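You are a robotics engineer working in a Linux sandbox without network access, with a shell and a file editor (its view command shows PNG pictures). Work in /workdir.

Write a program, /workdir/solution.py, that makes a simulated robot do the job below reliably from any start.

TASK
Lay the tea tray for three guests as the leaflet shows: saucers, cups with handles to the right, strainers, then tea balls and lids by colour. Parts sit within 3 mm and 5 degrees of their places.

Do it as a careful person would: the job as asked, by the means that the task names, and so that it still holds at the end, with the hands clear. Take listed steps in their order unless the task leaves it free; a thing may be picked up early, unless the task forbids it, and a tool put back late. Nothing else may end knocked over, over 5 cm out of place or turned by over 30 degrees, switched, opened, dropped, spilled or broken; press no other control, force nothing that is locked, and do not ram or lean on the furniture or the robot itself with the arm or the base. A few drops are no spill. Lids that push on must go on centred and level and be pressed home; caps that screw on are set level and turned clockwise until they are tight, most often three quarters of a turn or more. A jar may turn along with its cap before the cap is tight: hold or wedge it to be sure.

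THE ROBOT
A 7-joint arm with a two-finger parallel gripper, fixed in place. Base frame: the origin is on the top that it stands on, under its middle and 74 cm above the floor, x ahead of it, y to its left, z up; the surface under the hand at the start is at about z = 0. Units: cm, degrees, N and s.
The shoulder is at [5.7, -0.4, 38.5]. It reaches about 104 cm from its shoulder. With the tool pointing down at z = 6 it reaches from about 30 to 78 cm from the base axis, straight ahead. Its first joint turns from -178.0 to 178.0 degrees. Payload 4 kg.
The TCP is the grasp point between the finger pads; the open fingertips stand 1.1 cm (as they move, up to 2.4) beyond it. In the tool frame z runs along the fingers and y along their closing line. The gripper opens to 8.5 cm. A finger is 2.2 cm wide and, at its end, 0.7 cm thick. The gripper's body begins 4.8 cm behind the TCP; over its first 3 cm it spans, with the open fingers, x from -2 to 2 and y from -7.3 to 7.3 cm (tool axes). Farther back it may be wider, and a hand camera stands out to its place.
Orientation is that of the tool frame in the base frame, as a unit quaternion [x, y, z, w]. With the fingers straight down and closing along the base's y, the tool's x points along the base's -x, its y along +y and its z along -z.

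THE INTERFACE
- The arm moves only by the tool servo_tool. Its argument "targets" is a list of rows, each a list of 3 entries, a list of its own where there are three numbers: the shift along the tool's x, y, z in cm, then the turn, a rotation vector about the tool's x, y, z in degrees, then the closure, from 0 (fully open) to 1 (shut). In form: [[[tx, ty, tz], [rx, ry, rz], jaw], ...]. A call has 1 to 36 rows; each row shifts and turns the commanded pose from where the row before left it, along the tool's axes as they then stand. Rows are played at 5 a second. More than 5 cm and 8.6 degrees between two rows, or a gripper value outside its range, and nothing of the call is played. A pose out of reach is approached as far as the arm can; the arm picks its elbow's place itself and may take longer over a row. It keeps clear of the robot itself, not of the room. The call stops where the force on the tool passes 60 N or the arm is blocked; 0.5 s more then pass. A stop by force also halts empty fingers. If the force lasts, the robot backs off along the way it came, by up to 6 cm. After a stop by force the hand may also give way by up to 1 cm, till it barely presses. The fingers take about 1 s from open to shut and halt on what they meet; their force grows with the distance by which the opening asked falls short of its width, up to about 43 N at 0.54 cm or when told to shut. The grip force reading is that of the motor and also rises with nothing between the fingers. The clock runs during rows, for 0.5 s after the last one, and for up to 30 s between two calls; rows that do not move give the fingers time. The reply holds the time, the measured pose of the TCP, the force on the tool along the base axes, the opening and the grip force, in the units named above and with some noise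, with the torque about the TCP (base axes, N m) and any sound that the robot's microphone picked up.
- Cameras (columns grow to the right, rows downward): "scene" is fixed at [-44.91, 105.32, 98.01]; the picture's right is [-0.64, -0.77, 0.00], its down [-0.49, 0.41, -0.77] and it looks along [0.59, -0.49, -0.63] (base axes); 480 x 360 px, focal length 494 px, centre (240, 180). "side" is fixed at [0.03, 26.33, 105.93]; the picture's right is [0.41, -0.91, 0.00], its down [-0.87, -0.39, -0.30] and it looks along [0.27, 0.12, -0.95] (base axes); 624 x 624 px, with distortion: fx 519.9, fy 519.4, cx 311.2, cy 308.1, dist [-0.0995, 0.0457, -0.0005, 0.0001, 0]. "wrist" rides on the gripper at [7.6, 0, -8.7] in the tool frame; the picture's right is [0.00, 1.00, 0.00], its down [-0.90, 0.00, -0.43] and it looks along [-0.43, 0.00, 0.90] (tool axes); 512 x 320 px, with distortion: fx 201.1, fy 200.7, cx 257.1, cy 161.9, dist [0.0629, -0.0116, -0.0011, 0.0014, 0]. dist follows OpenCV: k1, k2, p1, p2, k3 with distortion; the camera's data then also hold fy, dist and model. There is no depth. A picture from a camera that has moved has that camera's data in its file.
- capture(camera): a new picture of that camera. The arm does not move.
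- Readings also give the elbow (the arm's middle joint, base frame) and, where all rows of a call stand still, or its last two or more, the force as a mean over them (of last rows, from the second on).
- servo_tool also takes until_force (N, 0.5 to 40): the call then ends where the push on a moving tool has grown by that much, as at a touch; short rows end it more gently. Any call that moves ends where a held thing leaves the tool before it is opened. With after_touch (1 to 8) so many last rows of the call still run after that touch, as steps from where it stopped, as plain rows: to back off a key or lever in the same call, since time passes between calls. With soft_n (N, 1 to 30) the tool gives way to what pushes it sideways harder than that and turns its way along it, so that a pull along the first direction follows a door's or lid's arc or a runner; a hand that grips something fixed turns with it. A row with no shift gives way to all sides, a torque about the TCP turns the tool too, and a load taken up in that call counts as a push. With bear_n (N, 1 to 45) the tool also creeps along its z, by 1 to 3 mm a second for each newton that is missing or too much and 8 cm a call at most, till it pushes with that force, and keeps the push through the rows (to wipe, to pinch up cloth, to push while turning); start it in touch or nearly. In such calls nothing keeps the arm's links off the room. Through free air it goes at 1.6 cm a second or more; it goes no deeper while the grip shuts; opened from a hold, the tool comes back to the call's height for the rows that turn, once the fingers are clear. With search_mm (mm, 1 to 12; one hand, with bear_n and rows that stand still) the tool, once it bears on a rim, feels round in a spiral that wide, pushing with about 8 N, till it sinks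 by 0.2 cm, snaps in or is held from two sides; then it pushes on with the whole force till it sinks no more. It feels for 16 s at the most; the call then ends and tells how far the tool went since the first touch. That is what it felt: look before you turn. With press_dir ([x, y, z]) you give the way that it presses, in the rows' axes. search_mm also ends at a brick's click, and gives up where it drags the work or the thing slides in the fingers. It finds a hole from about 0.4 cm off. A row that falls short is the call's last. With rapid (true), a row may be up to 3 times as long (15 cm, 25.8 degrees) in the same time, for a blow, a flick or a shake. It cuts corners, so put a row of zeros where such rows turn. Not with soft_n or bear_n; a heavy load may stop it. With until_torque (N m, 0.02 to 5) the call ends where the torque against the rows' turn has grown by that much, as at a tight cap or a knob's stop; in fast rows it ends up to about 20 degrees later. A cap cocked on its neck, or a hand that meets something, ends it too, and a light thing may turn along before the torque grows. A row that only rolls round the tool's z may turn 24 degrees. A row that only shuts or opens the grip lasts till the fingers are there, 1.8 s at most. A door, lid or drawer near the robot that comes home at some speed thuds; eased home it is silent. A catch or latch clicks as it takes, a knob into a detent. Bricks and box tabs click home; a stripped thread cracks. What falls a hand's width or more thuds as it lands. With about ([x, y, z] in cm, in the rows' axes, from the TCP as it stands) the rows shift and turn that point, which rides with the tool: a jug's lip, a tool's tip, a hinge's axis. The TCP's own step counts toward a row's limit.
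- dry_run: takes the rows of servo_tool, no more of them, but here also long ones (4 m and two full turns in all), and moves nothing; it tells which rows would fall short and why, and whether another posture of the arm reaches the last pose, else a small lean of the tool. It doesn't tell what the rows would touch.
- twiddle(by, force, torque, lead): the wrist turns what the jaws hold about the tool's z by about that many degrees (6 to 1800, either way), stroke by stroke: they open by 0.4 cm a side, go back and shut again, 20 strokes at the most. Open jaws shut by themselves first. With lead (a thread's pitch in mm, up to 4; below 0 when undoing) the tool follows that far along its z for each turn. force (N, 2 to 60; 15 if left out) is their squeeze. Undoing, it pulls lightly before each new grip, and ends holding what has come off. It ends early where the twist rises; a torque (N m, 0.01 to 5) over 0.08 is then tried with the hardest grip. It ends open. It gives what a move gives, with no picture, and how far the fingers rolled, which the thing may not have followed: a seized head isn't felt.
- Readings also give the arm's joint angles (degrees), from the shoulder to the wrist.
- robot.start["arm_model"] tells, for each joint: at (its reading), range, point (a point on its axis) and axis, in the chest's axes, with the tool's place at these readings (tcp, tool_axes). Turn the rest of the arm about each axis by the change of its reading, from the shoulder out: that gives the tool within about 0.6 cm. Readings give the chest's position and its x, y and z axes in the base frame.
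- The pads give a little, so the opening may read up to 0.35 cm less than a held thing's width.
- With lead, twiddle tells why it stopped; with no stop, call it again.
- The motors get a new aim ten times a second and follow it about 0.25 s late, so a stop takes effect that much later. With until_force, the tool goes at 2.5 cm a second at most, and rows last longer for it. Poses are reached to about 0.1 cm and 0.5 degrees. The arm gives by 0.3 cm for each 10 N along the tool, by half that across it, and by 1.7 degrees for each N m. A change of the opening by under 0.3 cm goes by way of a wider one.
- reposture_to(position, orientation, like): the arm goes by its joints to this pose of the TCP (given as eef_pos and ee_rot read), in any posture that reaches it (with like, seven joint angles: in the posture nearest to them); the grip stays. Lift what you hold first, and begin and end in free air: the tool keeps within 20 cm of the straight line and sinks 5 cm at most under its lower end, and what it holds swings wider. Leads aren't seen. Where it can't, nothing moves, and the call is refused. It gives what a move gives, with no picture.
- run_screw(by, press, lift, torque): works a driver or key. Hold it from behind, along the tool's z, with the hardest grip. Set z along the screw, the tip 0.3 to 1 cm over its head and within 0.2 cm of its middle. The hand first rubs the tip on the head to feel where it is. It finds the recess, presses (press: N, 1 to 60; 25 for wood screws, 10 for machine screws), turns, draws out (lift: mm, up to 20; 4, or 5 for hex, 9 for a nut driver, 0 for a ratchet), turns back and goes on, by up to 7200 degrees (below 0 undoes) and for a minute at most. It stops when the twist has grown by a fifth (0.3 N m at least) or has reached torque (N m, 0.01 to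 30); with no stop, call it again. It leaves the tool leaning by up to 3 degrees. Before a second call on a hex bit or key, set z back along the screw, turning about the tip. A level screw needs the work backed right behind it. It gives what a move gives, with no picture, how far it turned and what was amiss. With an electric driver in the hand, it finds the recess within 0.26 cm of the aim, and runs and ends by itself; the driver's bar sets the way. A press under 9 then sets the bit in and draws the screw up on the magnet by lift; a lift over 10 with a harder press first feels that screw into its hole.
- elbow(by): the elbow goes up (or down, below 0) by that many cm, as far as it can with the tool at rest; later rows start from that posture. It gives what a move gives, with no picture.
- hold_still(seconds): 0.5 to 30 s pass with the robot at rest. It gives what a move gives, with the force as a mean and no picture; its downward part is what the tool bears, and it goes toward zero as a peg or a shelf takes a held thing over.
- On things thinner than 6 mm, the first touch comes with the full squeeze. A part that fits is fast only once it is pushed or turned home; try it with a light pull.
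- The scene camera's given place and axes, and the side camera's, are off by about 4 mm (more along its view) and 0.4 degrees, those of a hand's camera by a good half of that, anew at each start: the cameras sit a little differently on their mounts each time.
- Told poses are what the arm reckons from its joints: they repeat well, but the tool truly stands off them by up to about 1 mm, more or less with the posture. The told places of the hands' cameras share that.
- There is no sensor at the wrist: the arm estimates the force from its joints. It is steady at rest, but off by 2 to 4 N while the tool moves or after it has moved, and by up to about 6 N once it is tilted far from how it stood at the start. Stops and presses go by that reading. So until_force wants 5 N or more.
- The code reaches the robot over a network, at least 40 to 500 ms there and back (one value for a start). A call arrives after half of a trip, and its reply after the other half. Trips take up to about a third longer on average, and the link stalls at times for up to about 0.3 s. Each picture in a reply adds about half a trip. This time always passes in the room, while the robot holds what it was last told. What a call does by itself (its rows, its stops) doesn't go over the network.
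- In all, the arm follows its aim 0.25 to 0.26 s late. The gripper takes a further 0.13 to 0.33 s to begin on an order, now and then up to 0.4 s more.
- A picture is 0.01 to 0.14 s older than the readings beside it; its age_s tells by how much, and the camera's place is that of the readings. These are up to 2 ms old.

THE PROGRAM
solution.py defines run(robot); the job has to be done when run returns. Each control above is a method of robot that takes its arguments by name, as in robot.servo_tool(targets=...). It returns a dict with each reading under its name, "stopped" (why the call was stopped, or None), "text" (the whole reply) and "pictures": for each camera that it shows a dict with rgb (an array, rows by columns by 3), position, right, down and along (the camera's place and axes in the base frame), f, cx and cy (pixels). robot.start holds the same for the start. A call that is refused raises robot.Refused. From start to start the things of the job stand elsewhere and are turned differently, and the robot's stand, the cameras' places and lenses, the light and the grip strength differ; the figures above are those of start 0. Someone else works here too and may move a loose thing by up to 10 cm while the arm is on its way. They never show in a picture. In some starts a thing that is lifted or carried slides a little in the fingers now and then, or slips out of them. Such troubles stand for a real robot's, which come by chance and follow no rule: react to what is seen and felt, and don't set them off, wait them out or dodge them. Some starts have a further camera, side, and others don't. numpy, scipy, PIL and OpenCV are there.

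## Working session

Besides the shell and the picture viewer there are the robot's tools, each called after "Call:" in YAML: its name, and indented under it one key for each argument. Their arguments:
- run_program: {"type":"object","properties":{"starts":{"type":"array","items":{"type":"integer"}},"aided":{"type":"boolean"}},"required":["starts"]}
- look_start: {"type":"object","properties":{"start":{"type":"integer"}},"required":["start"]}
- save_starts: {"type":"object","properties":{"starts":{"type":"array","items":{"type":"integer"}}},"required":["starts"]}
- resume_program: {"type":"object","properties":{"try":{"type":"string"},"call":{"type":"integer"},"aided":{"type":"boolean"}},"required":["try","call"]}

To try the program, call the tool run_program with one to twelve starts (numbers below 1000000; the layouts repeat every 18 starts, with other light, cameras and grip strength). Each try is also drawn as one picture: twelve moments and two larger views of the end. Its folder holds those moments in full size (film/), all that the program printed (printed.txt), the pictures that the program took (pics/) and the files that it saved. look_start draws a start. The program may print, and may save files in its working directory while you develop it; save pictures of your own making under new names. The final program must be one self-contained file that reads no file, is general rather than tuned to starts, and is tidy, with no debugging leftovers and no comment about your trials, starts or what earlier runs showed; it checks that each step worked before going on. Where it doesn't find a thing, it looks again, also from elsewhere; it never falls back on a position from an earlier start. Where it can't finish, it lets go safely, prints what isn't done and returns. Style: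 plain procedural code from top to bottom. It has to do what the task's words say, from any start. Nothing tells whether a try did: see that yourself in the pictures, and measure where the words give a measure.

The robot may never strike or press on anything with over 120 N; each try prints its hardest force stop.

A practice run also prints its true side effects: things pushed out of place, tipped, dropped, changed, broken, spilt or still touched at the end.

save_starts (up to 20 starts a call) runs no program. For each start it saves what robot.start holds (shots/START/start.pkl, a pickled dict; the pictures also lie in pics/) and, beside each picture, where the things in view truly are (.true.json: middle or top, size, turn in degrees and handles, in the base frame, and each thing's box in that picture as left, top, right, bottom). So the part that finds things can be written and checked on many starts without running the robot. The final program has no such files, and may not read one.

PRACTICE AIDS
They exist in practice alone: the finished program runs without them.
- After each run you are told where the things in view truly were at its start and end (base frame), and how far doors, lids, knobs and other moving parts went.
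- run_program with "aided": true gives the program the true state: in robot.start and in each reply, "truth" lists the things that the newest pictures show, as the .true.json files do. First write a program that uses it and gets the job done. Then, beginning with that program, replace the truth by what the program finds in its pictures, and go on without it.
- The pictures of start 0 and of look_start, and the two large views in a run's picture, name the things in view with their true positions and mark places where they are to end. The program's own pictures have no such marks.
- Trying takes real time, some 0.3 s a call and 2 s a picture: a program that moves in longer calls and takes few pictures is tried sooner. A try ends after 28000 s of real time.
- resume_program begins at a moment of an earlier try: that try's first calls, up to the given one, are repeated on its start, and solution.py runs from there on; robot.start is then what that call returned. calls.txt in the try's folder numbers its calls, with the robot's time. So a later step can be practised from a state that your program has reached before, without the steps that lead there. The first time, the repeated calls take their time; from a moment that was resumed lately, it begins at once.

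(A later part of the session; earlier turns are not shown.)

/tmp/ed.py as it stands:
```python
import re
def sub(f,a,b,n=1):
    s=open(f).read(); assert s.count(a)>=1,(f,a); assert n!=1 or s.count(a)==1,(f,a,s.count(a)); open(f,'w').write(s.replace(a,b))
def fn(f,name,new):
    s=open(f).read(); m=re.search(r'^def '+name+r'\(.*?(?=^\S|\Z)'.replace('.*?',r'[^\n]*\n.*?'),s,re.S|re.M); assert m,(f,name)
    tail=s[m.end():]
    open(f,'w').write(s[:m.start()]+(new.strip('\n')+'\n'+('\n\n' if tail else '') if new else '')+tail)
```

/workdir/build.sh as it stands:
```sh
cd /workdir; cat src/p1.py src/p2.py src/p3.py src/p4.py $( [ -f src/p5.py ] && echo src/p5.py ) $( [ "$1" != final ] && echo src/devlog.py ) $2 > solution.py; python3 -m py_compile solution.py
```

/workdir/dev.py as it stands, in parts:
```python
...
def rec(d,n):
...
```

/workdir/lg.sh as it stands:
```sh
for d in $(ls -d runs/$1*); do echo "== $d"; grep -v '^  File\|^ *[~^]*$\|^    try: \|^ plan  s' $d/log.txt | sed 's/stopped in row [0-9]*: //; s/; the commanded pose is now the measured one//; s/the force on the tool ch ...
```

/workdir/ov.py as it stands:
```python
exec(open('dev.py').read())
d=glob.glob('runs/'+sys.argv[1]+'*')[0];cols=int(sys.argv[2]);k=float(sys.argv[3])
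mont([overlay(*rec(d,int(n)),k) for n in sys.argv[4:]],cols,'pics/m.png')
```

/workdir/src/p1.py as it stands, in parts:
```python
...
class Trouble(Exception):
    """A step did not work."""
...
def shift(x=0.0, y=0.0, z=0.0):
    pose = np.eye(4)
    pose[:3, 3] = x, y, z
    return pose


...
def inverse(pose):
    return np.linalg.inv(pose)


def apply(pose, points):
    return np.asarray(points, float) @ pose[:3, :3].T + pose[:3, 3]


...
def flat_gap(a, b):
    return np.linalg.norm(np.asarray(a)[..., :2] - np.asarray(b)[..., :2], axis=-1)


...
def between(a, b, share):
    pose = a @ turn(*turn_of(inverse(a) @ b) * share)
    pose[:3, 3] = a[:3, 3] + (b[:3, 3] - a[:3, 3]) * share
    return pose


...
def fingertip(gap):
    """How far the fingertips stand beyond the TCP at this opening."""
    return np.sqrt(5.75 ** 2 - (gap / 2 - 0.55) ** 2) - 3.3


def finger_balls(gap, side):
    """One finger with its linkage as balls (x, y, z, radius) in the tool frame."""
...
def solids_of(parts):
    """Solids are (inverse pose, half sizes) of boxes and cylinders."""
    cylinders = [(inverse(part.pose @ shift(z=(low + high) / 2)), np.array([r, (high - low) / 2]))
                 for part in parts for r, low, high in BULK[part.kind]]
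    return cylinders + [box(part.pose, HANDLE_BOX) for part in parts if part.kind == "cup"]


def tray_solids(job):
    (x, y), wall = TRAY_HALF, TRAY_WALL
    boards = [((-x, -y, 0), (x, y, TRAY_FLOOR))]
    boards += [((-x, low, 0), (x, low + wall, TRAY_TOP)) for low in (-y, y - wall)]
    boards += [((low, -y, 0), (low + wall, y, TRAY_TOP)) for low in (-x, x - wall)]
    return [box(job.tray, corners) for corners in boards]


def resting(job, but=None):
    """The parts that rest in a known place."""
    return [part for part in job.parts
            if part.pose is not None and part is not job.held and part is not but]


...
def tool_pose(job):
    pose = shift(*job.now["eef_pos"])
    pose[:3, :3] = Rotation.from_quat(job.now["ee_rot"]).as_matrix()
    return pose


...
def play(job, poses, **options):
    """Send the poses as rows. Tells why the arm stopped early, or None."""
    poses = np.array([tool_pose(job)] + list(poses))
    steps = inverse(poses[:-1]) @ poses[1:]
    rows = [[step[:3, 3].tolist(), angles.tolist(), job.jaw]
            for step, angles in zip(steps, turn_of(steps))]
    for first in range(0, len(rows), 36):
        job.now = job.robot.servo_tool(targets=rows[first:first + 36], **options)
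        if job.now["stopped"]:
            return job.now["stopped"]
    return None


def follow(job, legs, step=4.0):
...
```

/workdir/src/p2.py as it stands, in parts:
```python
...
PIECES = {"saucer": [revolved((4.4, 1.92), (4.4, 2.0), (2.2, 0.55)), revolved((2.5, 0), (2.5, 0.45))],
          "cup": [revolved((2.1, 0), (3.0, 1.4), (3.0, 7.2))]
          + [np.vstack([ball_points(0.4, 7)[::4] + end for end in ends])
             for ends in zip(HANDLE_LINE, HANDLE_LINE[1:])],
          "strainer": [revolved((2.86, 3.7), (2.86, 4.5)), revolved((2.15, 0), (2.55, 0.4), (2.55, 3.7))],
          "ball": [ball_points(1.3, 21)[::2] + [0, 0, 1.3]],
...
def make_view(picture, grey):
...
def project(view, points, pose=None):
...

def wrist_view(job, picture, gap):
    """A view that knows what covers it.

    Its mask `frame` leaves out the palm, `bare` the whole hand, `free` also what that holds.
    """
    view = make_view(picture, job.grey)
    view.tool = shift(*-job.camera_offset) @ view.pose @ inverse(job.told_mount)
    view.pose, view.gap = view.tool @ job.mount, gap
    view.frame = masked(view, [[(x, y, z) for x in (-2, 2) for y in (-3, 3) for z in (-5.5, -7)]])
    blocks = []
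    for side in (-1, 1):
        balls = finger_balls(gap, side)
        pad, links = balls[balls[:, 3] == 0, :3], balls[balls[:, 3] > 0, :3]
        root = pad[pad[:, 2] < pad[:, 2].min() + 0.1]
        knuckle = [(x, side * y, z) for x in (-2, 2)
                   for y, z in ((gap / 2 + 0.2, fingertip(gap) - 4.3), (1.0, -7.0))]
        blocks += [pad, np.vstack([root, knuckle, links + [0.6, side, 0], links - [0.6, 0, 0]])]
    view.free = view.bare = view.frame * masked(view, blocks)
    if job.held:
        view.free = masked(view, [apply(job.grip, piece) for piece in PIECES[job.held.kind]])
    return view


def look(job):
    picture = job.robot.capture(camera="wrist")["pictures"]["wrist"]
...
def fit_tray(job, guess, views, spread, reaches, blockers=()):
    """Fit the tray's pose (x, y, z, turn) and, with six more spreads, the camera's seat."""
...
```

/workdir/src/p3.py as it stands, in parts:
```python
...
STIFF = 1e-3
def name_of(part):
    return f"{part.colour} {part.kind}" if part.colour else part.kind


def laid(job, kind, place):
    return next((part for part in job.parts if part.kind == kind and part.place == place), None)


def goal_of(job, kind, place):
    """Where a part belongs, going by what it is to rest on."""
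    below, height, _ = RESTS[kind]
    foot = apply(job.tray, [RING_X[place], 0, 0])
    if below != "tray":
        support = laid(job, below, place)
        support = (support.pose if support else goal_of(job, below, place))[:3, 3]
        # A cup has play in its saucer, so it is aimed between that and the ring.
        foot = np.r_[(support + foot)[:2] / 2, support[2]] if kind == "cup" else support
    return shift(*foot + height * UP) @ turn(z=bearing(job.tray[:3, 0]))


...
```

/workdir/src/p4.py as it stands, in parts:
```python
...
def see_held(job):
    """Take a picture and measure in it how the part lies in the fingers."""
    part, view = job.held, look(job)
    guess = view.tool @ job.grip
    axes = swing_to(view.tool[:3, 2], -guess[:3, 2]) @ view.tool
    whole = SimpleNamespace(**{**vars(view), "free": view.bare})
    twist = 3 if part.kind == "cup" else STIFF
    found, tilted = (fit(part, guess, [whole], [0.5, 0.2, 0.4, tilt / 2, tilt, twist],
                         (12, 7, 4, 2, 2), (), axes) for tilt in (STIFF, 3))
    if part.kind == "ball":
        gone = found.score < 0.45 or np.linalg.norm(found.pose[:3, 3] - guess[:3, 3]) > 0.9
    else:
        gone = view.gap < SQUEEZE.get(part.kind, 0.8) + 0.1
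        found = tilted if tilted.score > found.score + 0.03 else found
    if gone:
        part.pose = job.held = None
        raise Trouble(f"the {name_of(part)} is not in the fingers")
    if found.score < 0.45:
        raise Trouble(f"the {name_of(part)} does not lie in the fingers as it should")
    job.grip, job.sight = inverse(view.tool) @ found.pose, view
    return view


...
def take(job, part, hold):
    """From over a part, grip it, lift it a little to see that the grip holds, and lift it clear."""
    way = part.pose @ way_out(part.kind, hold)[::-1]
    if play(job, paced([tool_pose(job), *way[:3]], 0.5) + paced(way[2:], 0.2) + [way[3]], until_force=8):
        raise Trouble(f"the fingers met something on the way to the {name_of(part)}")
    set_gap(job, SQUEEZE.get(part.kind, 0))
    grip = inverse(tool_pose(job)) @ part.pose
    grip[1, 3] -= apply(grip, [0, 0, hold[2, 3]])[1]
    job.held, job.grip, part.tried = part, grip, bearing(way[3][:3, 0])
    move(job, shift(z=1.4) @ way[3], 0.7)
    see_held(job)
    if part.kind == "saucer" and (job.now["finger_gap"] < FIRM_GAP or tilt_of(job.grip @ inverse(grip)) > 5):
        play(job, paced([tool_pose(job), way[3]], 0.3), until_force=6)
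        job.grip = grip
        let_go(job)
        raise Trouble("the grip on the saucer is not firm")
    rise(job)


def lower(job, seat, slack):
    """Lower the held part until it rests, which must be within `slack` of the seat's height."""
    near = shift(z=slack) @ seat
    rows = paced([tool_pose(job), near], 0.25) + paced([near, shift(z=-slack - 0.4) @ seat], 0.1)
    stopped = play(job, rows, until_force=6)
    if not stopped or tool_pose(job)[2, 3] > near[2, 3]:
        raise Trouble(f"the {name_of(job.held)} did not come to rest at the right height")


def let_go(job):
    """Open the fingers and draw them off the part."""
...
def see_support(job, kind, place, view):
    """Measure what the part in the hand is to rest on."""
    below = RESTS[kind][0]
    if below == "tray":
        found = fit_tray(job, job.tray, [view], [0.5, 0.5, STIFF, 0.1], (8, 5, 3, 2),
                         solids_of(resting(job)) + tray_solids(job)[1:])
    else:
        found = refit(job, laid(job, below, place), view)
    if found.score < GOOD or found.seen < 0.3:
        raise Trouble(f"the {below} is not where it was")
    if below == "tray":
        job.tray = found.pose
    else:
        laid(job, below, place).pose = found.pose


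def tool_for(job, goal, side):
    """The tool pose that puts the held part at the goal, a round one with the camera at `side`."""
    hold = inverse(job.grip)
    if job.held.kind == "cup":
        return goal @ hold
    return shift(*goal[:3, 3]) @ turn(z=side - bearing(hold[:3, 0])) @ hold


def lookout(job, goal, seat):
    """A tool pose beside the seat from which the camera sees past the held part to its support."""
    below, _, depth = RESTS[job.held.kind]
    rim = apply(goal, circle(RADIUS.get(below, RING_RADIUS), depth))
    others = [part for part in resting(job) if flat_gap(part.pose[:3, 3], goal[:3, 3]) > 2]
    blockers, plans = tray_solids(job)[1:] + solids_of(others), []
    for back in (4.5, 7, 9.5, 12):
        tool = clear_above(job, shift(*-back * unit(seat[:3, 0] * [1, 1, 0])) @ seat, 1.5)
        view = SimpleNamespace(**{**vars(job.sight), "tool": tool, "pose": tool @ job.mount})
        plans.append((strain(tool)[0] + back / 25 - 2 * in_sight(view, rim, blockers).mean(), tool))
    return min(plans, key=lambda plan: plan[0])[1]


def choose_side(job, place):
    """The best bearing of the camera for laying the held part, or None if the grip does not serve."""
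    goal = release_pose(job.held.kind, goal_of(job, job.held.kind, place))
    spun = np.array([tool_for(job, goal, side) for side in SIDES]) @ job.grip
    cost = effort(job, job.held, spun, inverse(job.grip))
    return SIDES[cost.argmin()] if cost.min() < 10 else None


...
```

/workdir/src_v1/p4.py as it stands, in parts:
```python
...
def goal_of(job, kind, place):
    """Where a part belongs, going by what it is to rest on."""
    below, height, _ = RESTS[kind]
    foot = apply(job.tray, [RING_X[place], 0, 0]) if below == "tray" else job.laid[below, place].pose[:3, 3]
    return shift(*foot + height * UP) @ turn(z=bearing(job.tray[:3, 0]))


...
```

```bash
cd /workdir; sh lg.sh 018_start3 | cut -c1-170 | head -40; sh lg.sh 018_start4 | cut -c1-170 | head -24; grep END runs/018*/log.txt
```

```text
== runs/018_start3
survey [-0.02 -0.01 0.06] [ 0.08 -0.32 -0.07] [37.62 39.99 0.9 ] []
HOVER saucer [40.3 63.5 0.9] polar [61. 70. 3. 11. 0. -0.] t 35.8
 refit saucer v8 s0.99/1.00 d [ 0.05 -0.03 0.04] err [ 0.07 -0.08 0.04] tilt 0.0/0
 held v9 s0.99/1.00 0.99 d [ 0.03 0.02 -0.01] [ 0. -0. 0.] err [ 0.04 -0.09 0.11] tilt 0.6/1 gap 8.44 11.7
 held v10 s0.97/0.99 0.98 d [-0. 0. 0.] [ 0. -0. -0.] err [ 0.03 -0.11 0.01] tilt 0.1/0 gap 8.44 12.1
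 tray v10 s0.65/2.27 [37.61 39.94 0.9 ] -89.91
 held v11 s0.99/0.99 0.99 d [ 0. -0. -0.] [ 0. -0. -0.] err [ 0.05 -0.05 0.1 ] tilt 0.1/0 gap 8.44 12.1
 touch 0.05 [-0.7, -1.8, 0.0] [ 59. 58. 4. -54. -0. -0.]
 refit saucer v12 s1.00/1.00 d [-0.02 -0.01 0.07] err [ 0.06 -0.04 0.07] tilt 0.1/0
 INPLACE saucer [-0.03 0.03 0.07] tilt 0.1 
HOVER saucer [31. 75.3 0.9] polar [ 72. 77. 3. 0. 0. -10.] t 74.2
 refit saucer v13 s0.99/1.00 d [ 0.05 -0.01 0.04] err [ 0.08 -0.07 0.04] tilt 0.0/0
 held v14 s1.00/1.00 1.00 d [ 0.05 0.02 -0.02] [ 0. -0. 0.] err [ 0.05 -0. 0.04] tilt 0.7/1 gap 8.53 12.4
 held v15 s1.00/1.00 1.00 d [-0. 0. 0.] [ 0. -0. 0.] err [ 0.02 -0.03 0.06] tilt 0.1/0 gap 8.53 12.6
 tray v15 s0.59/2.00 [37.54 39.95 0.9 ] -89.89
 held v16 s0.99/1.00 1.00 d [ 0. 0. -0.] [ 0. -0. -0.] err [ 0.03 -0.03 0.09] tilt 0.2/0 gap 8.53 12.4
 touch 0.01 [-0.3, -2.0, -0.7] [ 54. 50. 4. -54. -8. -6.]
 refit saucer v17 s1.00/1.00 d [ 0.08 -0.1 0.04] err [-0.02 -0.07 0.04] tilt 0.2/0
 INPLACE saucer [ 0.04 -0.01 0.04] tilt 0.2 
HOVER saucer [41.8 74.9 0.9] polar [ 64. 81. 3. 2. 1. -20.] t 104.1
 refit saucer v18 s1.00/1.00 d [ 0.04 -0. 0.02] err [ 0.05 -0.1 0.02] tilt 0.0/0
 held v19 s0.99/0.99 1.00 d [0.05 0.01 0.02] [ 0. -0. 0.] err [ 0.08 -0.06 0.12] tilt 0.2/0 gap 8.35 10.6
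 held v20 s0.99/0.99 0.99 d [-0.01 0. 0. ] [ 0. -0. -0.] err [-0.08 -0.09 0.02] tilt 0.3/0 gap 8.35 11.1
!! see_support: the tray is not where it was
 held v21 s0.99/0.99 0.99 d [-0. 0. 0.] [ 0. -0. -0.] err [-0.07 -0.09 0.02] tilt 0.3/0 gap 8.35 11.1
 review lost [] v23
 found [] v23
 held v24 s0.99/0.99 0.99 d [-0. 0. 0.] [ 0. -0. 0.] err [ 0.03 -0.08 0.01] tilt 0.2/0 gap 8.35 10.5
!! see_support: the tray is not where it was
 held v25 s0.99/0.99 0.99 d [ 0. -0. -0.] [ 0. -0. -0.] err [ 0.02 -0.08 0.01] tilt 0.2/0 gap 8.35 10.5
 review lost [] v27
 found [] v27
 held v28 s0.99/0.99 0.99 d [-0. 0. 0.] [ 0. -0. -0.] err [-0.09 0.01 0.03] tilt 0.4/0 gap 8.35 11.2
!! see_support: the tray is not where it was
 held v29 s0.99/0.99 0.99 d [ 0. 0. -0.] [ 0. -0. -0.] err [-0.1 0.01 0.05] tilt 0.4/0 gap 8.35 11.2
 review lost [] v31
 found [] v31
 held v32 s0.99/0.99 0.99 d [-0. -0. 0.] [ 0. -0. -0.] err [-0.03 -0. 0.05] tilt 0.2/1 gap 8.35 11.1
!! see_support: the tray is not where it was
== runs/018_start4
survey [-0. -0.11 0.18] [-0.2 -0.2 -0.02] [35.39 42.37 0.9 ] []
HOVER saucer [37.5 65.9 0.9] polar [64. 71. 3. 8. 0. -0.] t 36.5
 refit saucer v8 s0.99/1.00 d [0.02 0.01 0.08] err [-0.08 -0.01 0.08] tilt 0.0/0
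 held v9 s0.98/1.00 0.99 d [ 0.01 0.03 -0. ] [ 0. -0. 0.] err [-0.02 -0.04 0.05] tilt 0.5/0 gap 8.45 15.5
 held v10 s0.86/0.97 0.95 d [ 0.12 -0. 0.11] [ 0.1 -2.5 -0. ] err [-0.06 -0.05 0.11] tilt 2.7/3 gap 8.32 12.9
 tray v10 s0.58/2.18 [35.32 42.31 0.9 ] -88.52
 held v11 s0.98/0.99 0.98 d [ 0.01 -0. 0. ] [ 0. -0. 0.] err [-0.05 -0.09 0.07] tilt 0.4/1 gap 8.32 12.9
 touch 0.04 [-0.9, 0.7, 0.8] [ 63. 59. 4. -57. -2. -1.]
 refit saucer v12 s0.99/1.00 d [0.03 0. 0.07] err [-0.06 -0.04 0.07] tilt 0.3/0
 INPLACE saucer [0.08 0.05 0.07] tilt 0.3 
HOVER saucer [26.2 77.1 0.9] polar [ 75. 78. 3. 3. 1. -20.] t 74.6
 refit saucer v13 s0.99/1.00 d [ 0. -0.03 0.05] err [-0.1 -0.06 0.05] tilt 0.0/0
!! take: the held thing left the tool
!! see_held: the saucer does not lie in the fingers as it should
 review lost [] v16
 found [] v16
!! see_held: the saucer is not in the fingers
 review lost [' saucer'] v19
 found [(' saucer', [26.2, 77.0, 0.9], 'err [-0.01 -0.16 0. ] tilt 0.0/0')] v19
HOVER saucer [26.2 77. 0.9] polar [ 76. 78. 3. -10. -3. -20.] t 113.0
 refit saucer v20 s0.99/1.00 d [-0.01 0.04 0.07] err [-0.01 -0.12 0.07] tilt 0.0/0
 held v21 s0.99/0.99 0.99 d [0.05 0.04 0.02] [ 0. -0. 0.] err [ 0.02 -0.1 0.08] tilt 0.4/0 gap 8.4 14.3
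 held v22 s0.99/0.99 0.99 d [-0.01 0. 0.01] [-0. -0. -0.] err [-0.06 -0.11 0.06] tilt 0.2/0 gap 8.4 13.5
runs/018_start1/log.txt:END laid 2 t 317.4 cpu 19
runs/018_start3/log.txt:END laid 2 t 223.8 cpu 18
runs/018_start4/log.txt:END laid 2 t 258.8 cpu 20
runs/018_start6/log.txt:END laid 2 t 238.1 cpu 19
```

```bash
cd /workdir; python3 ov.py 018_start3 1 2 10 20
```

```text
(no output)
```

View /workdir/pics/m.png

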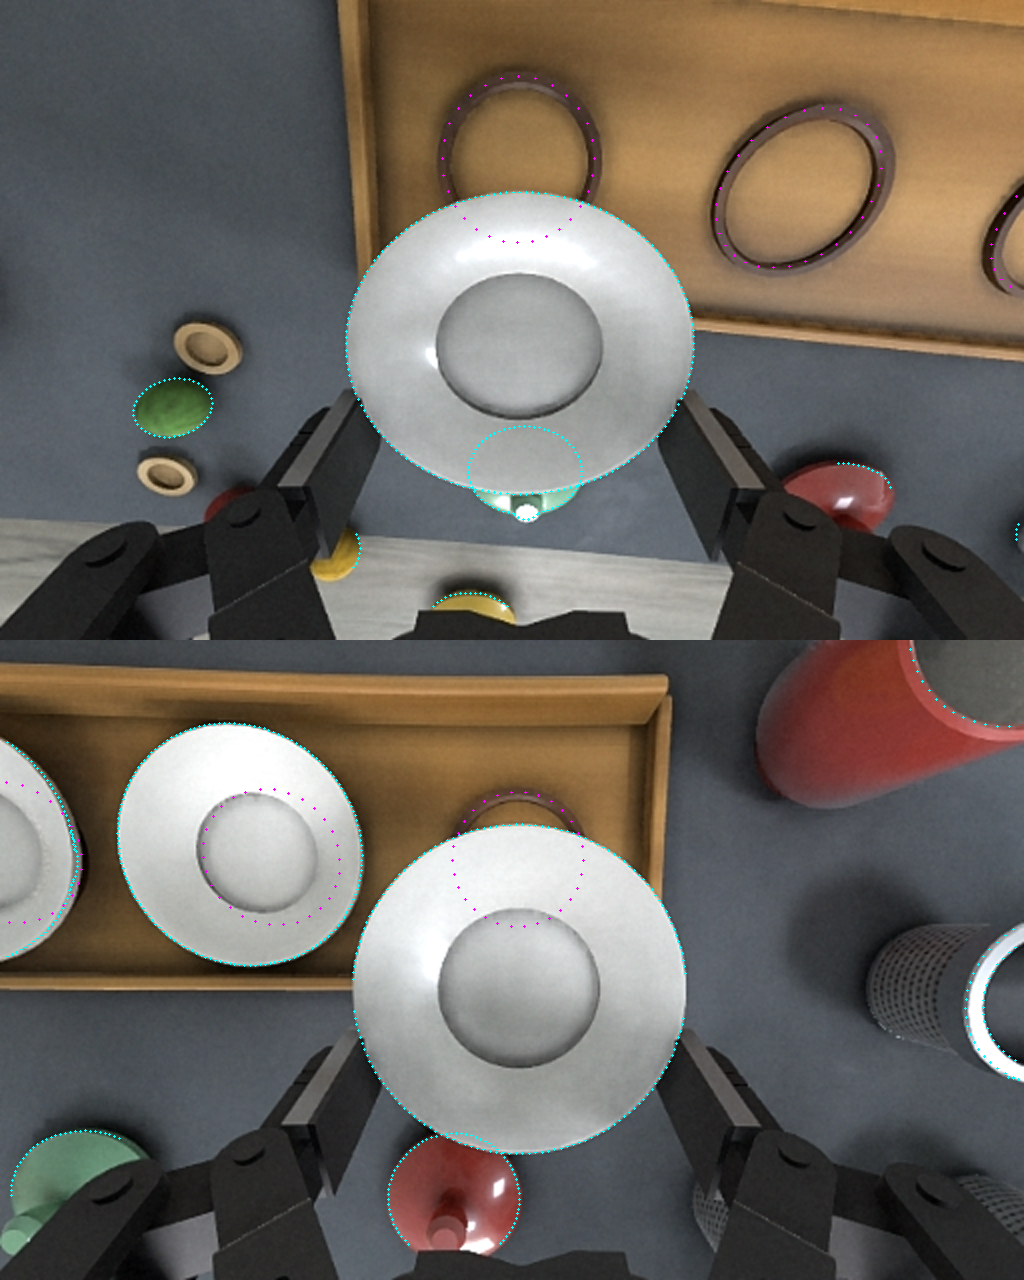

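```bash
cd /workdir; cat > /tmp/e5.py <<'E'
exec(open('/tmp/ed.py').read())
fn('src/p2.py','masked','''
def uncovered(view, blocks):
    """A mask of the pixels that these blocks on the hand do not cover."""
    covered = np.zeros(view.free.shape, np.uint8)
    for block in blocks:
        hull = cv2.convexHull(project(view, apply(view.tool, block)).round().astype(np.int32))
        cv2.fillConvexPoly(covered, hull, 1)
    return cv2.dilate(covered, np.ones((9, 9), np.uint8)) == 0


def changed(view, **fields):
    return SimpleNamespace(**{**vars(view), **fields})
''')
fn('src/p2.py','wrist_view','''
def wrist_view(job, picture, gap):
    """A view that knows what covers it.

    Its mask `frame` leaves out the palm and what the hand holds, `free` also the fingers.
    `unloaded` is the same view with the held part left in.
    """
    view = make_view(picture, job.grey)
    view.tool = shift(*-job.camera_offset) @ view.pose @ inverse(job.told_mount)
    view.pose, view.gap = view.tool @ job.mount, gap
    palm = [(x, y, z) for x in (-2, 2) for y in (-3, 3) for z in (-5.5, -7)]
    fingers = []
    for side in (-1, 1):
        balls = finger_balls(gap, side)
        pad, links = balls[balls[:, 3] == 0, :3], balls[balls[:, 3] > 0, :3]
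        root = pad[pad[:, 2] < pad[:, 2].min() + 0.1]
        knuckle = [(x, side * y, z) for x in (-2, 2)
                   for y, z in ((gap / 2 + 0.2, fingertip(gap) - 4.3), (1.0, -7.0))]
        fingers += [pad, np.vstack([root, knuckle, links + [0.6, side, 0], links - [0.6, 0, 0]])]
    view.frame = view.free * uncovered(view, [palm])
    view.free = view.frame * uncovered(view, fingers)
    load = uncovered(view, [apply(job.grip, piece) for piece in PIECES[job.held.kind]] if job.held else [])
    return changed(view, frame=view.frame * load, free=view.free * load, unloaded=view)
''')
sub('src/p4.py','''    whole = SimpleNamespace(**{**vars(view), "free": view.bare})
''','')
sub('src/p4.py','[whole]','[view.unloaded]')
sub('src/p4.py','SimpleNamespace(**{**vars(job.sight), "tool": tool, "pose": tool @ job.mount})','changed(job.sight, tool=tool, pose=tool @ job.mount)')
E
python3 /tmp/e5.py
cat > t18.py <<'E'
exec(open('dev.py').read())
d='runs/018_start3'
for n in (10,15,20):
    job,v=rec(d,n)
    r=fit_tray(job, job.tray, [v], [0.5, 0.5, STIFF, 0.1], (8, 5, 3, 2), solids_of(resting(job)) + tray_solids(job)[1:])
    print(n,r.score,r.seen,r.pose[:3,3])
    job.sight=v;pl=(n-10)//5;side=choose_side(job,pl);g=goal_of(job,'saucer',pl);seat_=shift(z=.85)@tool_for(job,g,side)
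    t=lookout(job,g,seat_);print(t[:3,3]-seat_[:3,3],v.tool[:3,3]-seat_[:3,3])
E
python3 t18.py;  python3 ov.py 018_start4 2 1 14 15 16 17
```

```text
10 0.7699712072431826 1.8666666666666667 [37.61 39.94  0.9 ]
[-6.96 -0.73  4.5 ] [-4.38 -0.51  4.46]
15 0.7744822430252605 1.45 [37.55 39.94  0.9 ]
[-7.   0.   4.5] [-4.38 -0.07  4.41]
20 0.8726664231425973 0.2833333333333333 [37.44 39.97  0.9 ]
[-9.5  0.   3.5] [-4.64 -0.03  4.37]
```

View /workdir/pics/m.png

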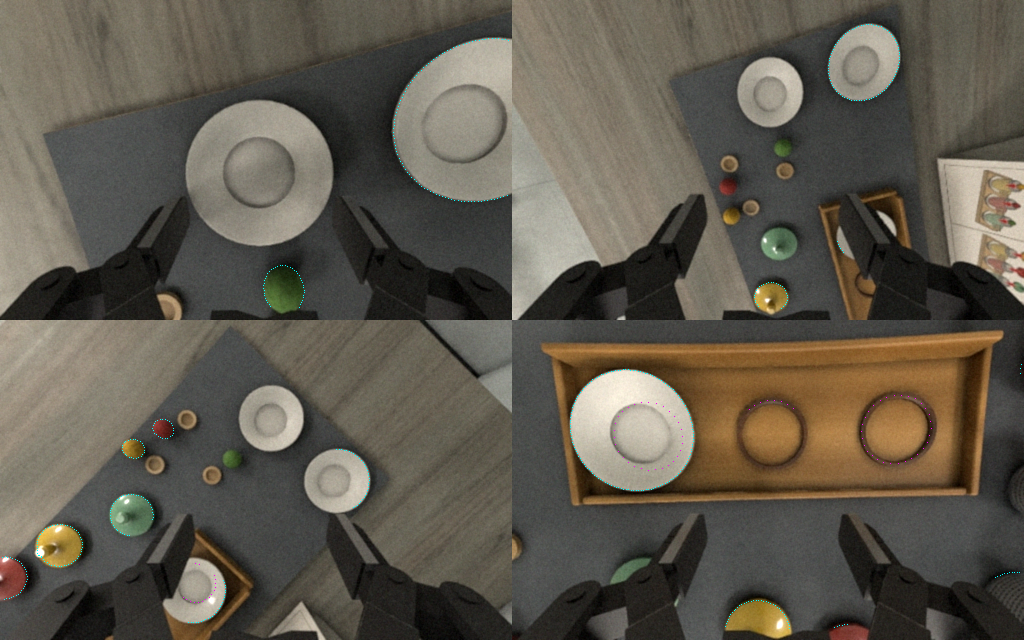

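```bash
cd /workdir; cat > /tmp/e6.py <<'E'
exec(open('/tmp/ed.py').read())
sub('src/p1.py','''        if job.now["stopped"]:
            return job.now["stopped"]
''','''        if job.now["stopped"]:
            if job.held and "left the tool" in job.now["stopped"]:
                job.held.pose = job.held = None
            return job.now["stopped"]
''')
sub('src/p4.py','''    if below == "tray":
        job.tray = found.pose
    else:
        laid(job, below, place).pose = found.pose
''','''    if below != "tray":
        support = laid(job, below, place)
        agree = flat_gap(found.pose[:3, 3], support.pose[:3, 3]) < 0.25
        support.pose = between(support.pose, found.pose, 0.5 if agree else 1)
    elif flat_gap(found.pose[:3, 3], job.tray[:3, 3]) > 0.25:
        job.tray = found.pose
''')
sub('src/p4.py','''    stopped = play(job, rows, until_force=6)
    if not stopped or tool_pose(job)[2, 3] > near[2, 3]:
        raise Trouble(f"the {name_of(job.held)} did not come to rest at the right height")
''','''    part, stopped = job.held, play(job, rows, until_force=6)
    if not stopped or not job.held or tool_pose(job)[2, 3] > near[2, 3]:
        raise Trouble(f"the {name_of(part)} did not come to rest at the right height")
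''')
sub('src/p4.py','''        job.grip = grip
        let_go(job)''','''        job.held, job.grip = part, grip
        let_go(job)''')
E
python3 /tmp/e6.py; sh build.sh dev
```

```text
(no output)
```

Call:
run_program:
  starts: [1,3,4]
  aided: true

```text
start 1: the program ran to its end; ended at 959 s after 393 calls; force stops 0; side effects: none; picture: runs/019_start1/film.png
truly, at the start (base frame, cm): bamboo tea tray middle [37.8, 40.0, 2.4], turned -90.0 degrees; saucer middle [41.8, 75.0, 1.9], turned -90.0 degrees; yellow tea cup middle [31.1, 4.4, 4.5], turned -6.0 degrees; tea strainer middle [31.1, 18.8, 3.2], turned 171.0 degrees; yellow tea ball middle [11.6, 52.7, 1.3], turned 172.0 degrees; yellow cup lid middle [12.6, 41.1, 1.7], turned 69.0 degrees; saucer middle [29.3, 75.0, 1.9], turned -90.0 degrees; red tea cup middle [42.3, 16.2, 4.5], turned -90.0 degrees; tea strainer middle [22.3, 19.0, 3.2], turned -90.0 degrees; red tea ball middle [11.4, 68.5, 1.3], turned -87.0 degrees; red cup lid middle [14.1, 28.8, 2.2], turned 7.0 degrees; saucer middle [40.3, 63.5, 1.9], turned -90.0 degrees; green tea cup middle [44.0, -0.4, 4.5], turned -23.0 degrees; tea strainer middle [21.3, 9.5, 3.2], turned -90.0 degrees; green tea ball middle [25.7, 61.6, 2.2], turned 101.0 degrees; green cup lid middle [22.8, 50.0, 2.6], turned -90.0 degrees
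truly, at the end (base frame, cm): bamboo tea tray middle [37.8, 40.1, 2.4], turned -90.0 degrees; saucer middle [37.6, 29.7, 2.5], turned -157.0 degrees; yellow tea cup middle [37.5, 49.5, 5.9], turned -89.0 degrees; tea strainer middle [36.8, 6.3, 3.2], turned 109.0 degrees; yellow tea ball middle [11.6, 52.7, 1.3], turned 172.0 degrees; yellow cup lid middle [12.6, 41.1, 1.7], turned 69.0 degrees; saucer middle [37.6, 40.1, 2.5], turned -158.0 degrees; red tea cup middle [37.8, 38.9, 5.9], turned -88.0 degrees; tea strainer middle [37.6, 40.3, 8.1], turned -84.0 degrees; red tea ball middle [11.4, 68.5, 1.3], turned -87.0 degrees; red cup lid middle [14.1, 28.8, 2.2], turned 7.0 degrees; saucer middle [37.5, 50.6, 2.5], turned -156.0 degrees; green tea cup middle [37.7, 28.5, 5.9], turned -88.0 degrees; tea strainer middle [37.6, 29.9, 8.1], turned -78.0 degrees; green tea ball middle [25.7, 61.6, 2.2], turned 101.0 degrees; green cup lid middle [22.8, 50.0, 2.6], turned -90.0 degrees
Looking again: the strainer is not in the fingers.
Stopped: the strainer could not be laid.

start 3: the program ran to its end; ended at 784 s after 418 calls; force stops 0; side effects: none; picture: runs/019_start3/film.png
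truly, at the start (base frame, cm): bamboo tea tray middle [37.8, 40.0, 2.4], turned -90.0 degrees; saucer middle [41.8, 75.0, 1.9], turned -90.0 degrees; yellow tea cup middle [30.9, 1.1, 4.5], turned -74.0 degrees; tea strainer middle [32.3, 12.0, 3.2], turned 133.0 degrees; yellow tea ball middle [16.2, 58.4, 2.2], turned -178.0 degrees; yellow cup lid middle [8.2, 50.3, 1.7], turned -105.0 degrees; saucer middle [31.0, 75.4, 1.9], turned 83.0 degrees; red tea cup middle [42.3, 16.2, 4.5], turned -90.0 degrees; tea strainer middle [22.3, 19.0, 3.2], turned -90.0 degrees; red tea ball middle [18.9, 63.3, 2.2], turned 81.0 degrees; red cup lid middle [22.5, 32.4, 2.6], turned 175.0 degrees; saucer middle [40.3, 63.5, 1.9], turned -90.0 degrees; green tea cup middle [46.8, 5.5, 4.5], turned 138.0 degrees; tea strainer middle [21.3, 9.5, 3.2], turned -90.0 degrees; green tea ball middle [25.6, 64.8, 2.2], turned 95.0 degrees; green cup lid middle [22.8, 48.4, 2.6], turned -120.0 degrees
truly, at the end (base frame, cm): bamboo tea tray middle [37.8, 40.0, 2.4], turned -90.0 degrees; saucer middle [37.6, 29.7, 2.5], turned -156.0 degrees; yellow tea cup middle [37.8, 49.3, 5.9], turned -87.0 degrees; tea strainer middle [36.7, 5.8, 3.2], turned 113.0 degrees; yellow tea ball middle [16.2, 58.4, 2.2], turned -178.0 degrees; yellow cup lid middle [8.2, 50.3, 1.7], turned -105.0 degrees; saucer middle [37.6, 40.0, 2.5], turned 12.0 degrees; red tea cup middle [37.6, 38.7, 5.9], turned -89.0 degrees; tea strainer middle [37.6, 40.0, 8.1], turned -84.0 degrees; red tea ball middle [18.9, 63.3, 2.2], turned 81.0 degrees; red cup lid middle [22.5, 32.4, 2.6], turned 175.0 degrees; saucer middle [37.6, 50.5, 2.5], turned -156.0 degrees; green tea cup middle [37.6, 28.4, 5.9],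 turned -90.0 degrees; tea strainer middle [37.5, 29.6, 8.1], turned -91.0 degrees; green tea ball middle [25.6, 64.8, 2.2], turned 95.0 degrees; green cup lid middle [22.8, 48.4, 2.6], turned -120.0 degrees
Stopped: the strainer could not be laid.

start 4: the program ran to its end; ended at 720 s after 381 calls; force stops 0; side effects: none; picture: runs/019_start4/film.png
truly, at the start (base frame, cm): bamboo tea tray middle [35.6, 42.4, 2.4], turned -89.0 degrees; saucer middle [38.8, 77.5, 1.9], turned -89.0 degrees; yellow tea cup middle [29.4, 2.4, 4.5], turned -78.0 degrees; tea strainer middle [30.7, 19.7, 3.2], turned -89.0 degrees; yellow tea ball middle [15.5, 60.8, 2.2], turned 160.0 degrees; yellow cup lid middle [17.5, 43.6, 2.6], turned 176.0 degrees; saucer middle [26.3, 77.1, 1.9], turned -89.0 degrees; red tea cup middle [40.7, 18.7, 4.5], turned -89.0 degrees; tea strainer middle [20.7, 21.0, 3.2], turned -89.0 degrees; red tea ball middle [16.5, 65.7, 2.2], turned 22.0 degrees; red cup lid middle [15.3, 35.3, 2.6], turned -86.0 degrees; saucer middle [37.6, 65.9, 1.9], turned -89.0 degrees; green tea cup middle [46.4, 6.3, 4.5], turned 19.0 degrees; tea strainer middle [19.9, 11.5, 3.2], turned -89.0 degrees; green tea ball middle [26.2, 69.4, 2.2], turned 0.0 degrees; green cup lid middle [21.6, 53.6, 2.6], turned 114.0 degrees
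truly, at the end (base frame, cm): bamboo tea tray middle [35.7, 42.4, 2.4], turned -89.0 degrees; saucer middle [35.7, 32.0, 2.5], turned -155.0 degrees; yellow tea cup middle [35.3, 51.5, 5.9], turned -85.0 degrees; tea strainer middle [35.5, 11.3, 3.2], turned 101.0 degrees; yellow tea ball middle [15.5, 60.8, 2.2], turned 160.0 degrees; yellow cup lid middle [17.5, 43.6, 2.6], turned 176.0 degrees; saucer middle [35.4, 42.4, 2.5], turned -171.0 degrees; red tea cup middle [35.6, 41.2, 5.9], turned -87.0 degrees; tea strainer middle [35.5, 42.5, 8.1], turned -87.0 degrees; red tea ball middle [16.5, 65.7, 2.2], turned 22.0 degrees; red cup lid middle [15.3, 35.3, 2.6], turned -86.0 degrees; saucer middle [35.2, 52.9, 2.5], turned -155.0 degrees; green tea cup middle [35.8, 30.8, 5.9], turned -87.0 degrees; tea strainer middle [35.7, 32.1, 8.1], turned -100.0 degrees; green tea ball middle [26.2, 69.4, 2.2], turned 0.0 degrees; green cup lid middle [21.6, 53.6, 2.6], turned 114.0 degrees
Looking again: stopped in row 5: the held thing left the tool; the commanded pose is now the measured one.
Looking again: stopped in row 5: the held thing left the tool; the commanded pose is now the measured one.
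Looking again: the strainer is not where it was.
Stopped: the strainer could not be laid.
```

```bash
cd /workdir; sh lg.sh 019_start3 | cut -c1-150 | sed -n '24,110p'
```

```text
 held v20 s0.95/1.00 0.95 d [-0. 0. 0.] [ 0. -0. -0.] err [-0.01 -0.07 0.08] tilt 0.4/0 gap 8.41 11.1
 tray v20 s0.96/1.00 [37.63 39.98 0.9 ] -89.92
 held v21 s0.99/1.00 0.99 d [ 0. -0. -0.] [ 0. -0. 0.] err [ 0.01 -0.07 0.02] tilt 0.2/0 gap 8.41 11.4
 touch 0.08 [-0.5, -2.9, 0.2] [ 45. 42. 4. -45. -15. -14.]
 refit saucer v22 s1.00/1.00 d [ 0.04 -0.06 0.04] err [ 0.03 -0.01 0.04] tilt 0.2/0
 INPLACE saucer [-0.02 0.01 0.04] tilt 0.2 
HOVER yellow cup [30.4 2.2 0.9] polar [ 5. 25. 7. -44. 8. 9.] t 136.4
 refit yellow cup v23 s0.88/1.00 d [0.01 0.06 0.01] err [-0.13 -0.05 0.01] tilt 0.0/0 yaw -1.0
 held v24 s0.83/1.00 0.83 d [-0.05 0.01 -0.01] [0.1 0. 0.5] err [-0.08 -0.01 0.06] tilt 0.6/0 yaw -1.5 gap 5.89 21.1
 held v25 s0.88/1.00 0.90 d [0. 0.01 0.01] [-0. -0. -0.1] err [-0.09 -0.02 0.03] tilt 0.1/0 yaw -1.3 gap 5.89 20.1
 refit saucer v25 s1.00/0.86 d [-0.04 0. 0.02] err [-0.03 -0.06 0.02] tilt 0.0/0
 held v26 s0.87/1.00 0.88 d [ 0.01 0. -0.01] [-0. -0. -0.1] err [-0.13 0.06 0.07] tilt 0.4/0 yaw -1.1 gap 5.89 20.1
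 touch 0.04 [1.1, -0.7, 1.0] [ 58. 59. 9. -111. 11. -5.]
 refit yellow cup v27 s0.87/1.00 d [-0.03 -0. -0.03] err [-0.12 0. -0.02] tilt 0.3/0 yaw -1.3
 INPLACE yellow cup [-0.04 -0.01 -0.03] tilt 0.3 yaw 0.6
HOVER red cup [42.3 17.4 0.9] polar [ 26. 40. 7. -74. 0. -0.] t 167.8
 refit red cup v28 s0.92/1.00 d [-0.07 0.02 0.02] err [-0.08 0.01 0.02] tilt 0.0/0 yaw -1.0
 held v29 s0.88/1.00 0.89 d [-0.01 0.04 -0.02] [ 0. -0. 0.5] err [-0.13 -0.01 -0.01] tilt 0.1/0 yaw -2.0 gap 6.0 20.5
 held v30 s0.88/1.00 0.88 d [-0. 0. 0.01] [-0. 0. -0.] err [-0.1 -0.02 0. ] tilt 0.4/0 yaw -1.1 gap 6.0 20.7
 refit saucer v30 s0.99/1.00 d [-0.02 -0.01 0.02] err [-0.03 -0.06 0.02] tilt 0.0/0
 held v31 s0.86/1.00 0.87 d [ 0.01 -0. -0.02] [-0. 0. -0.1] err [-0.05 -0.08 0.02] tilt 0.2/0 yaw -1.6 gap 6.0 20.5
 touch 0.04 [0.6, -2.6, -0.4] [ 52. 51. 9. -99. 0. 0.]
 refit red cup v32 s0.91/1.00 d [0.03 0.01 0.01] err [-0.08 0.02 0.02] tilt 0.4/0 yaw -0.4
 INPLACE red cup [-0.1 0.01 0.01] tilt 0.4 yaw 0.5
HOVER green cup [47.7 4.6 0.9] polar [ 6. 42. 7. -49. -0. -0.] t 197.9
 refit green cup v33 s0.88/1.00 d [-0.07 0.06 0.04] err [-0.07 -0.02 0.04] tilt 0.0/0 yaw -0.7
 held v34 s0.88/1.00 0.84 d [-0.02 0.04 -0.01] [-0. 0. -0.4] err [-0.05 -0.01 0.03] tilt 0.1/0 yaw -0.4 gap 6.0 20.6
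 held v35 s0.88/1.00 0.89 d [ 0.01 -0.03 -0. ] [-0. 0. -0.1] err [ 0.06 -0.09 0.07] tilt 0.5/1 yaw -0.0 gap 6.0 20.8
 refit saucer v35 s0.99/0.95 d [ 0.01 -0. 0.04] err [ 0.04 -0.01 0.04] tilt 0.0/0
 held v36 s0.89/1.00 0.89 d [ 0. 0. -0.] [-0. 0. -0.3] err [0.01 0.01 0.09] tilt 0.2/0 yaw -0.1 gap 6.0 20.5
 touch 0.02 [0.5, -0.8, 0.4] [43. 43. 9. 46. -0. -0.]
 refit green cup v37 s0.93/1.00 d [-0.07 -0.14 0.01] err [ 0.04 -0.12 0.04] tilt 0.8/0 yaw 0.1
 INPLACE green cup [-0.01 -0.06 0.01] tilt 0.8 yaw 0.0
HOVER strainer [32.3 11.9 0.9] polar [24. 29. 7. -0. -0. 0.] t 228.1
 refit strainer v38 s0.93/1.00 d [ 0.02 -0.02 0.04] err [ 0.03 -0.09 -0.01] tilt 0.0/0
 held v39 s0.85/1.00 0.90 d [-0.2 0.03 0.1 ] [-0.1 -2.1 -0. ] err [-0.06 -0.04 0.01] tilt 1.7/1 gap 5.8 20.7
 held v40 s0.89/1.00 0.90 d [0.01 0. 0. ] [ 0. -0. 0.] err [-0.03 -0.12 -0.09] tilt 0.1/2 gap 5.8 20.5
 refit yellow cup v40 s0.86/1.00 d [ 0.07 -0.06 0.02] err [-0.02 -0.06 0.03] tilt 0.0/0 yaw -0.1
 held v41 s0.91/1.00 0.91 d [ 0. 0. -0.] [ 0. -0. 0.] err [ 0.02 -0.13 -0.06] tilt 0.0/2 gap 5.8 20.5
 touch -0.04 [0.7, -1.6, 1.0] [58. 59. 12. 2. -0. -2.]
 refit strainer v42 s0.84/1.00 d [0.02 0.02 0.18] err [ 0.01 -0.02 0.2 ] tilt 0.9/0
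 INPLACE strainer [0.11 0.16 0.18] tilt 0.9 
HOVER strainer [22.3 18.9 0.9] polar [49. 25. 7. -1. 0. 12.] t 260.2
 refit strainer v43 s0.94/1.00 d [0.03 0.04 0.04] err [ 0.05 -0.02 -0.01] tilt 0.0/0
 held v44 s0.90/1.00 0.91 d [-0.03 0.04 0.04] [-0. -0. 0.] err [ 0.08 -0.05 0.03] tilt 0.3/0 gap 5.8 20.5
 held v45 s0.88/1.00 0.90 d [-0.03 -0.01 0.03] [-0. -0. 0.] err [-0.01 -0.11 0.02] tilt 0.4/0 gap 5.8 20.3
 refit red cup v45 s0.91/1.00 d [ 0.05 -0.04 0.03] err [-0.02 -0.02 0.04] tilt 0.0/0 yaw -0.1
 held v46 s0.88/1.00 0.90 d [-0. 0. 0.] [-0. -0. 0.] err [ 0.01 -0.14 -0.03] tilt 0.0/0 gap 5.8 20.0
 touch 0.02 [-0.1, -1.9, 0.6] [52. 51. 12. 2. -1. 12.]
 refit strainer v47 s0.93/1.00 d [ 0.02 -0.02 0.08] err [ 0.01 -0.08 0.11] tilt 0.7/0
 INPLACE strainer [ 0.08 -0.03 0.08] tilt 0.7 
HOVER strainer [21.3 9.4 0.9] polar [32. 19. 7. -2. 1. 24.] t 290.7
 refit strainer v48 s0.94/1.00 d [0.06 0.02 0.03] err [ 0.05 -0.04 -0.02] tilt 0.0/0
 held v49 s0.82/1.00 0.84 d [-0.08 0. 0.06] [-0. -0. -0.] err [-0.04 -0.1 0.02] tilt 0.1/0 gap 5.71 21.0
 held v50 s0.84/1.00 0.84 d [-0.01 0.01 0.01] [ 0. -0. 0.] err [-0.07 -0.11 0.07] tilt 0.2/0 gap 5.71 20.5
 refit green cup v50 s0.87/1.00 d [0.03 0.05 0.03] err [ 0.04 -0.07 0.05] tilt 0.0/0 yaw -1.3
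 held v51 s0.85/1.00 0.86 d [ 0.05 0.01 -0.05] [ 0. -0. -0.] err [ 0.03 -0.03 0.07] tilt 0.2/0 gap 5.71 21.0
 touch 0.03 [1.0, -1.7, 2.8] [ 43. 44. 12. -13. 5. 24.]
 refit strainer v52 s0.94/1.00 d [-0.06 -0.07 0.01] err [-0. -0.01 0.04] tilt 0.6/0
 INPLACE strainer [-0.15 -0.06 0.01] tilt 0.6 
ASIDE strainer
HOVER strainer [37.7 50.5 5.9] polar [58. 60. 12. 3. 0. 0.] t 320.6
 refit strainer v53 s0.84/1.00 d [-0.03 -0.03 0.08] err [-0.01 -0.05 0.1 ] tilt 0.0/0
 held v54 s0.85/1.00 0.91 d [-0.19 0.01 0.11] [ 0.2 -2.1 0. ] err [-0.07 -0.17 -0.07] tilt 2.1/0 gap 5.77 20.9
 PUTAWAY strainer
 spare [36.68 5.8 0.9 ] tilt 0 cost [0.01] [11. 31. 7. -5. -0. -2.]
 held v55 s0.91/1.00 0.92 d [-0.01 -0.01 0. ] [-0. -0. -0.] err [-0.14 -0.08 -0.04] tilt 0.4/2 gap 5.77 21.5
 touch -0.10 [-1.1, -0.7, 0.7] [11. 31. 7. -5. -1. -3.]
 review lost [] v57
 found [] v57
HOVER strainer [36.9 5.8 0.8] polar [11. 31. 7. 1. -0. -0.] t 359.3
 refit strainer v58 s0.90/1.00 d [ 0. -0.03 0.07] err [-0.03 -0.01 -0.08] tilt 0.4/0
 held v59 s0.85/1.00 0.90 d [-0.17 0. 0.03] [ 0. -2.3 0. ] err [-0.15 -0.06 -0.03] tilt 2.3/0 gap 5.71 20.5
 held v60 s0.90/1.00 0.90 d [ 0.03 0.01 -0.02] [ 0. -0. -0.] err [ 0.02 -0.16 -0.04] tilt 0.2/2 gap 5.71 20.8
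 refit yellow cup v60 s0.92/1.00 d [ 0.03 0.09 -0. ] err [-0.02 -0.04 0.02] tilt 0.0/0 yaw -0.1
 held v61 s0.91/1.00 0.91 d [-0. -0. -0.] [ 0. -0. -0.] err [-0.04 -0.1 -0. ] tilt 0.1/2 gap 5.71 20.6
 touch -0.00 [-0.6, -1.6, 0.2] [58. 59. 12. 2. 0. -3.]
 refit strainer v62 s0.89/1.00 d [-0.1 -0.05 0.15] err [ 0.02 -0.02 0.17] tilt 0.9/0
 INPLACE strainer [0. 0.02 0.15] tilt 0.9 
ASIDE strainer
HOVER strainer [37.6 50.4 5.9] polar [58. 59. 12. 2. 0. 0.] t 391.6
 refit strainer v63 s0.85/1.00 d [-0. -0.02 0.08] err [ 0.02 -0.03 0.1 ] tilt 0.0/0
 held v64 s0.86/1.00 0.90 d [-0.17 0. 0.09] [ 0.2 -1.9 0. ] err [-0.02 -0.09 -0. ] tilt 2.4/0 gap 5.68 20.3
 PUTAWAY strainer
 spare [36.68 5.8 0.9 ] tilt 0 cost [0.] [11. 31. 7. 1. -0. -2.]
 held v65 s0.90/1.00 0.90 d [-0.02 -0. 0.02] [-0. -0. 0.] err [-0.1 -0.07 -0.04] tilt 0.5/2 gap 5.68 20.6
 touch -0.09 [-1.0, -0.8, 1.5] [11. 31. 7. 1. -0. -2.]
```

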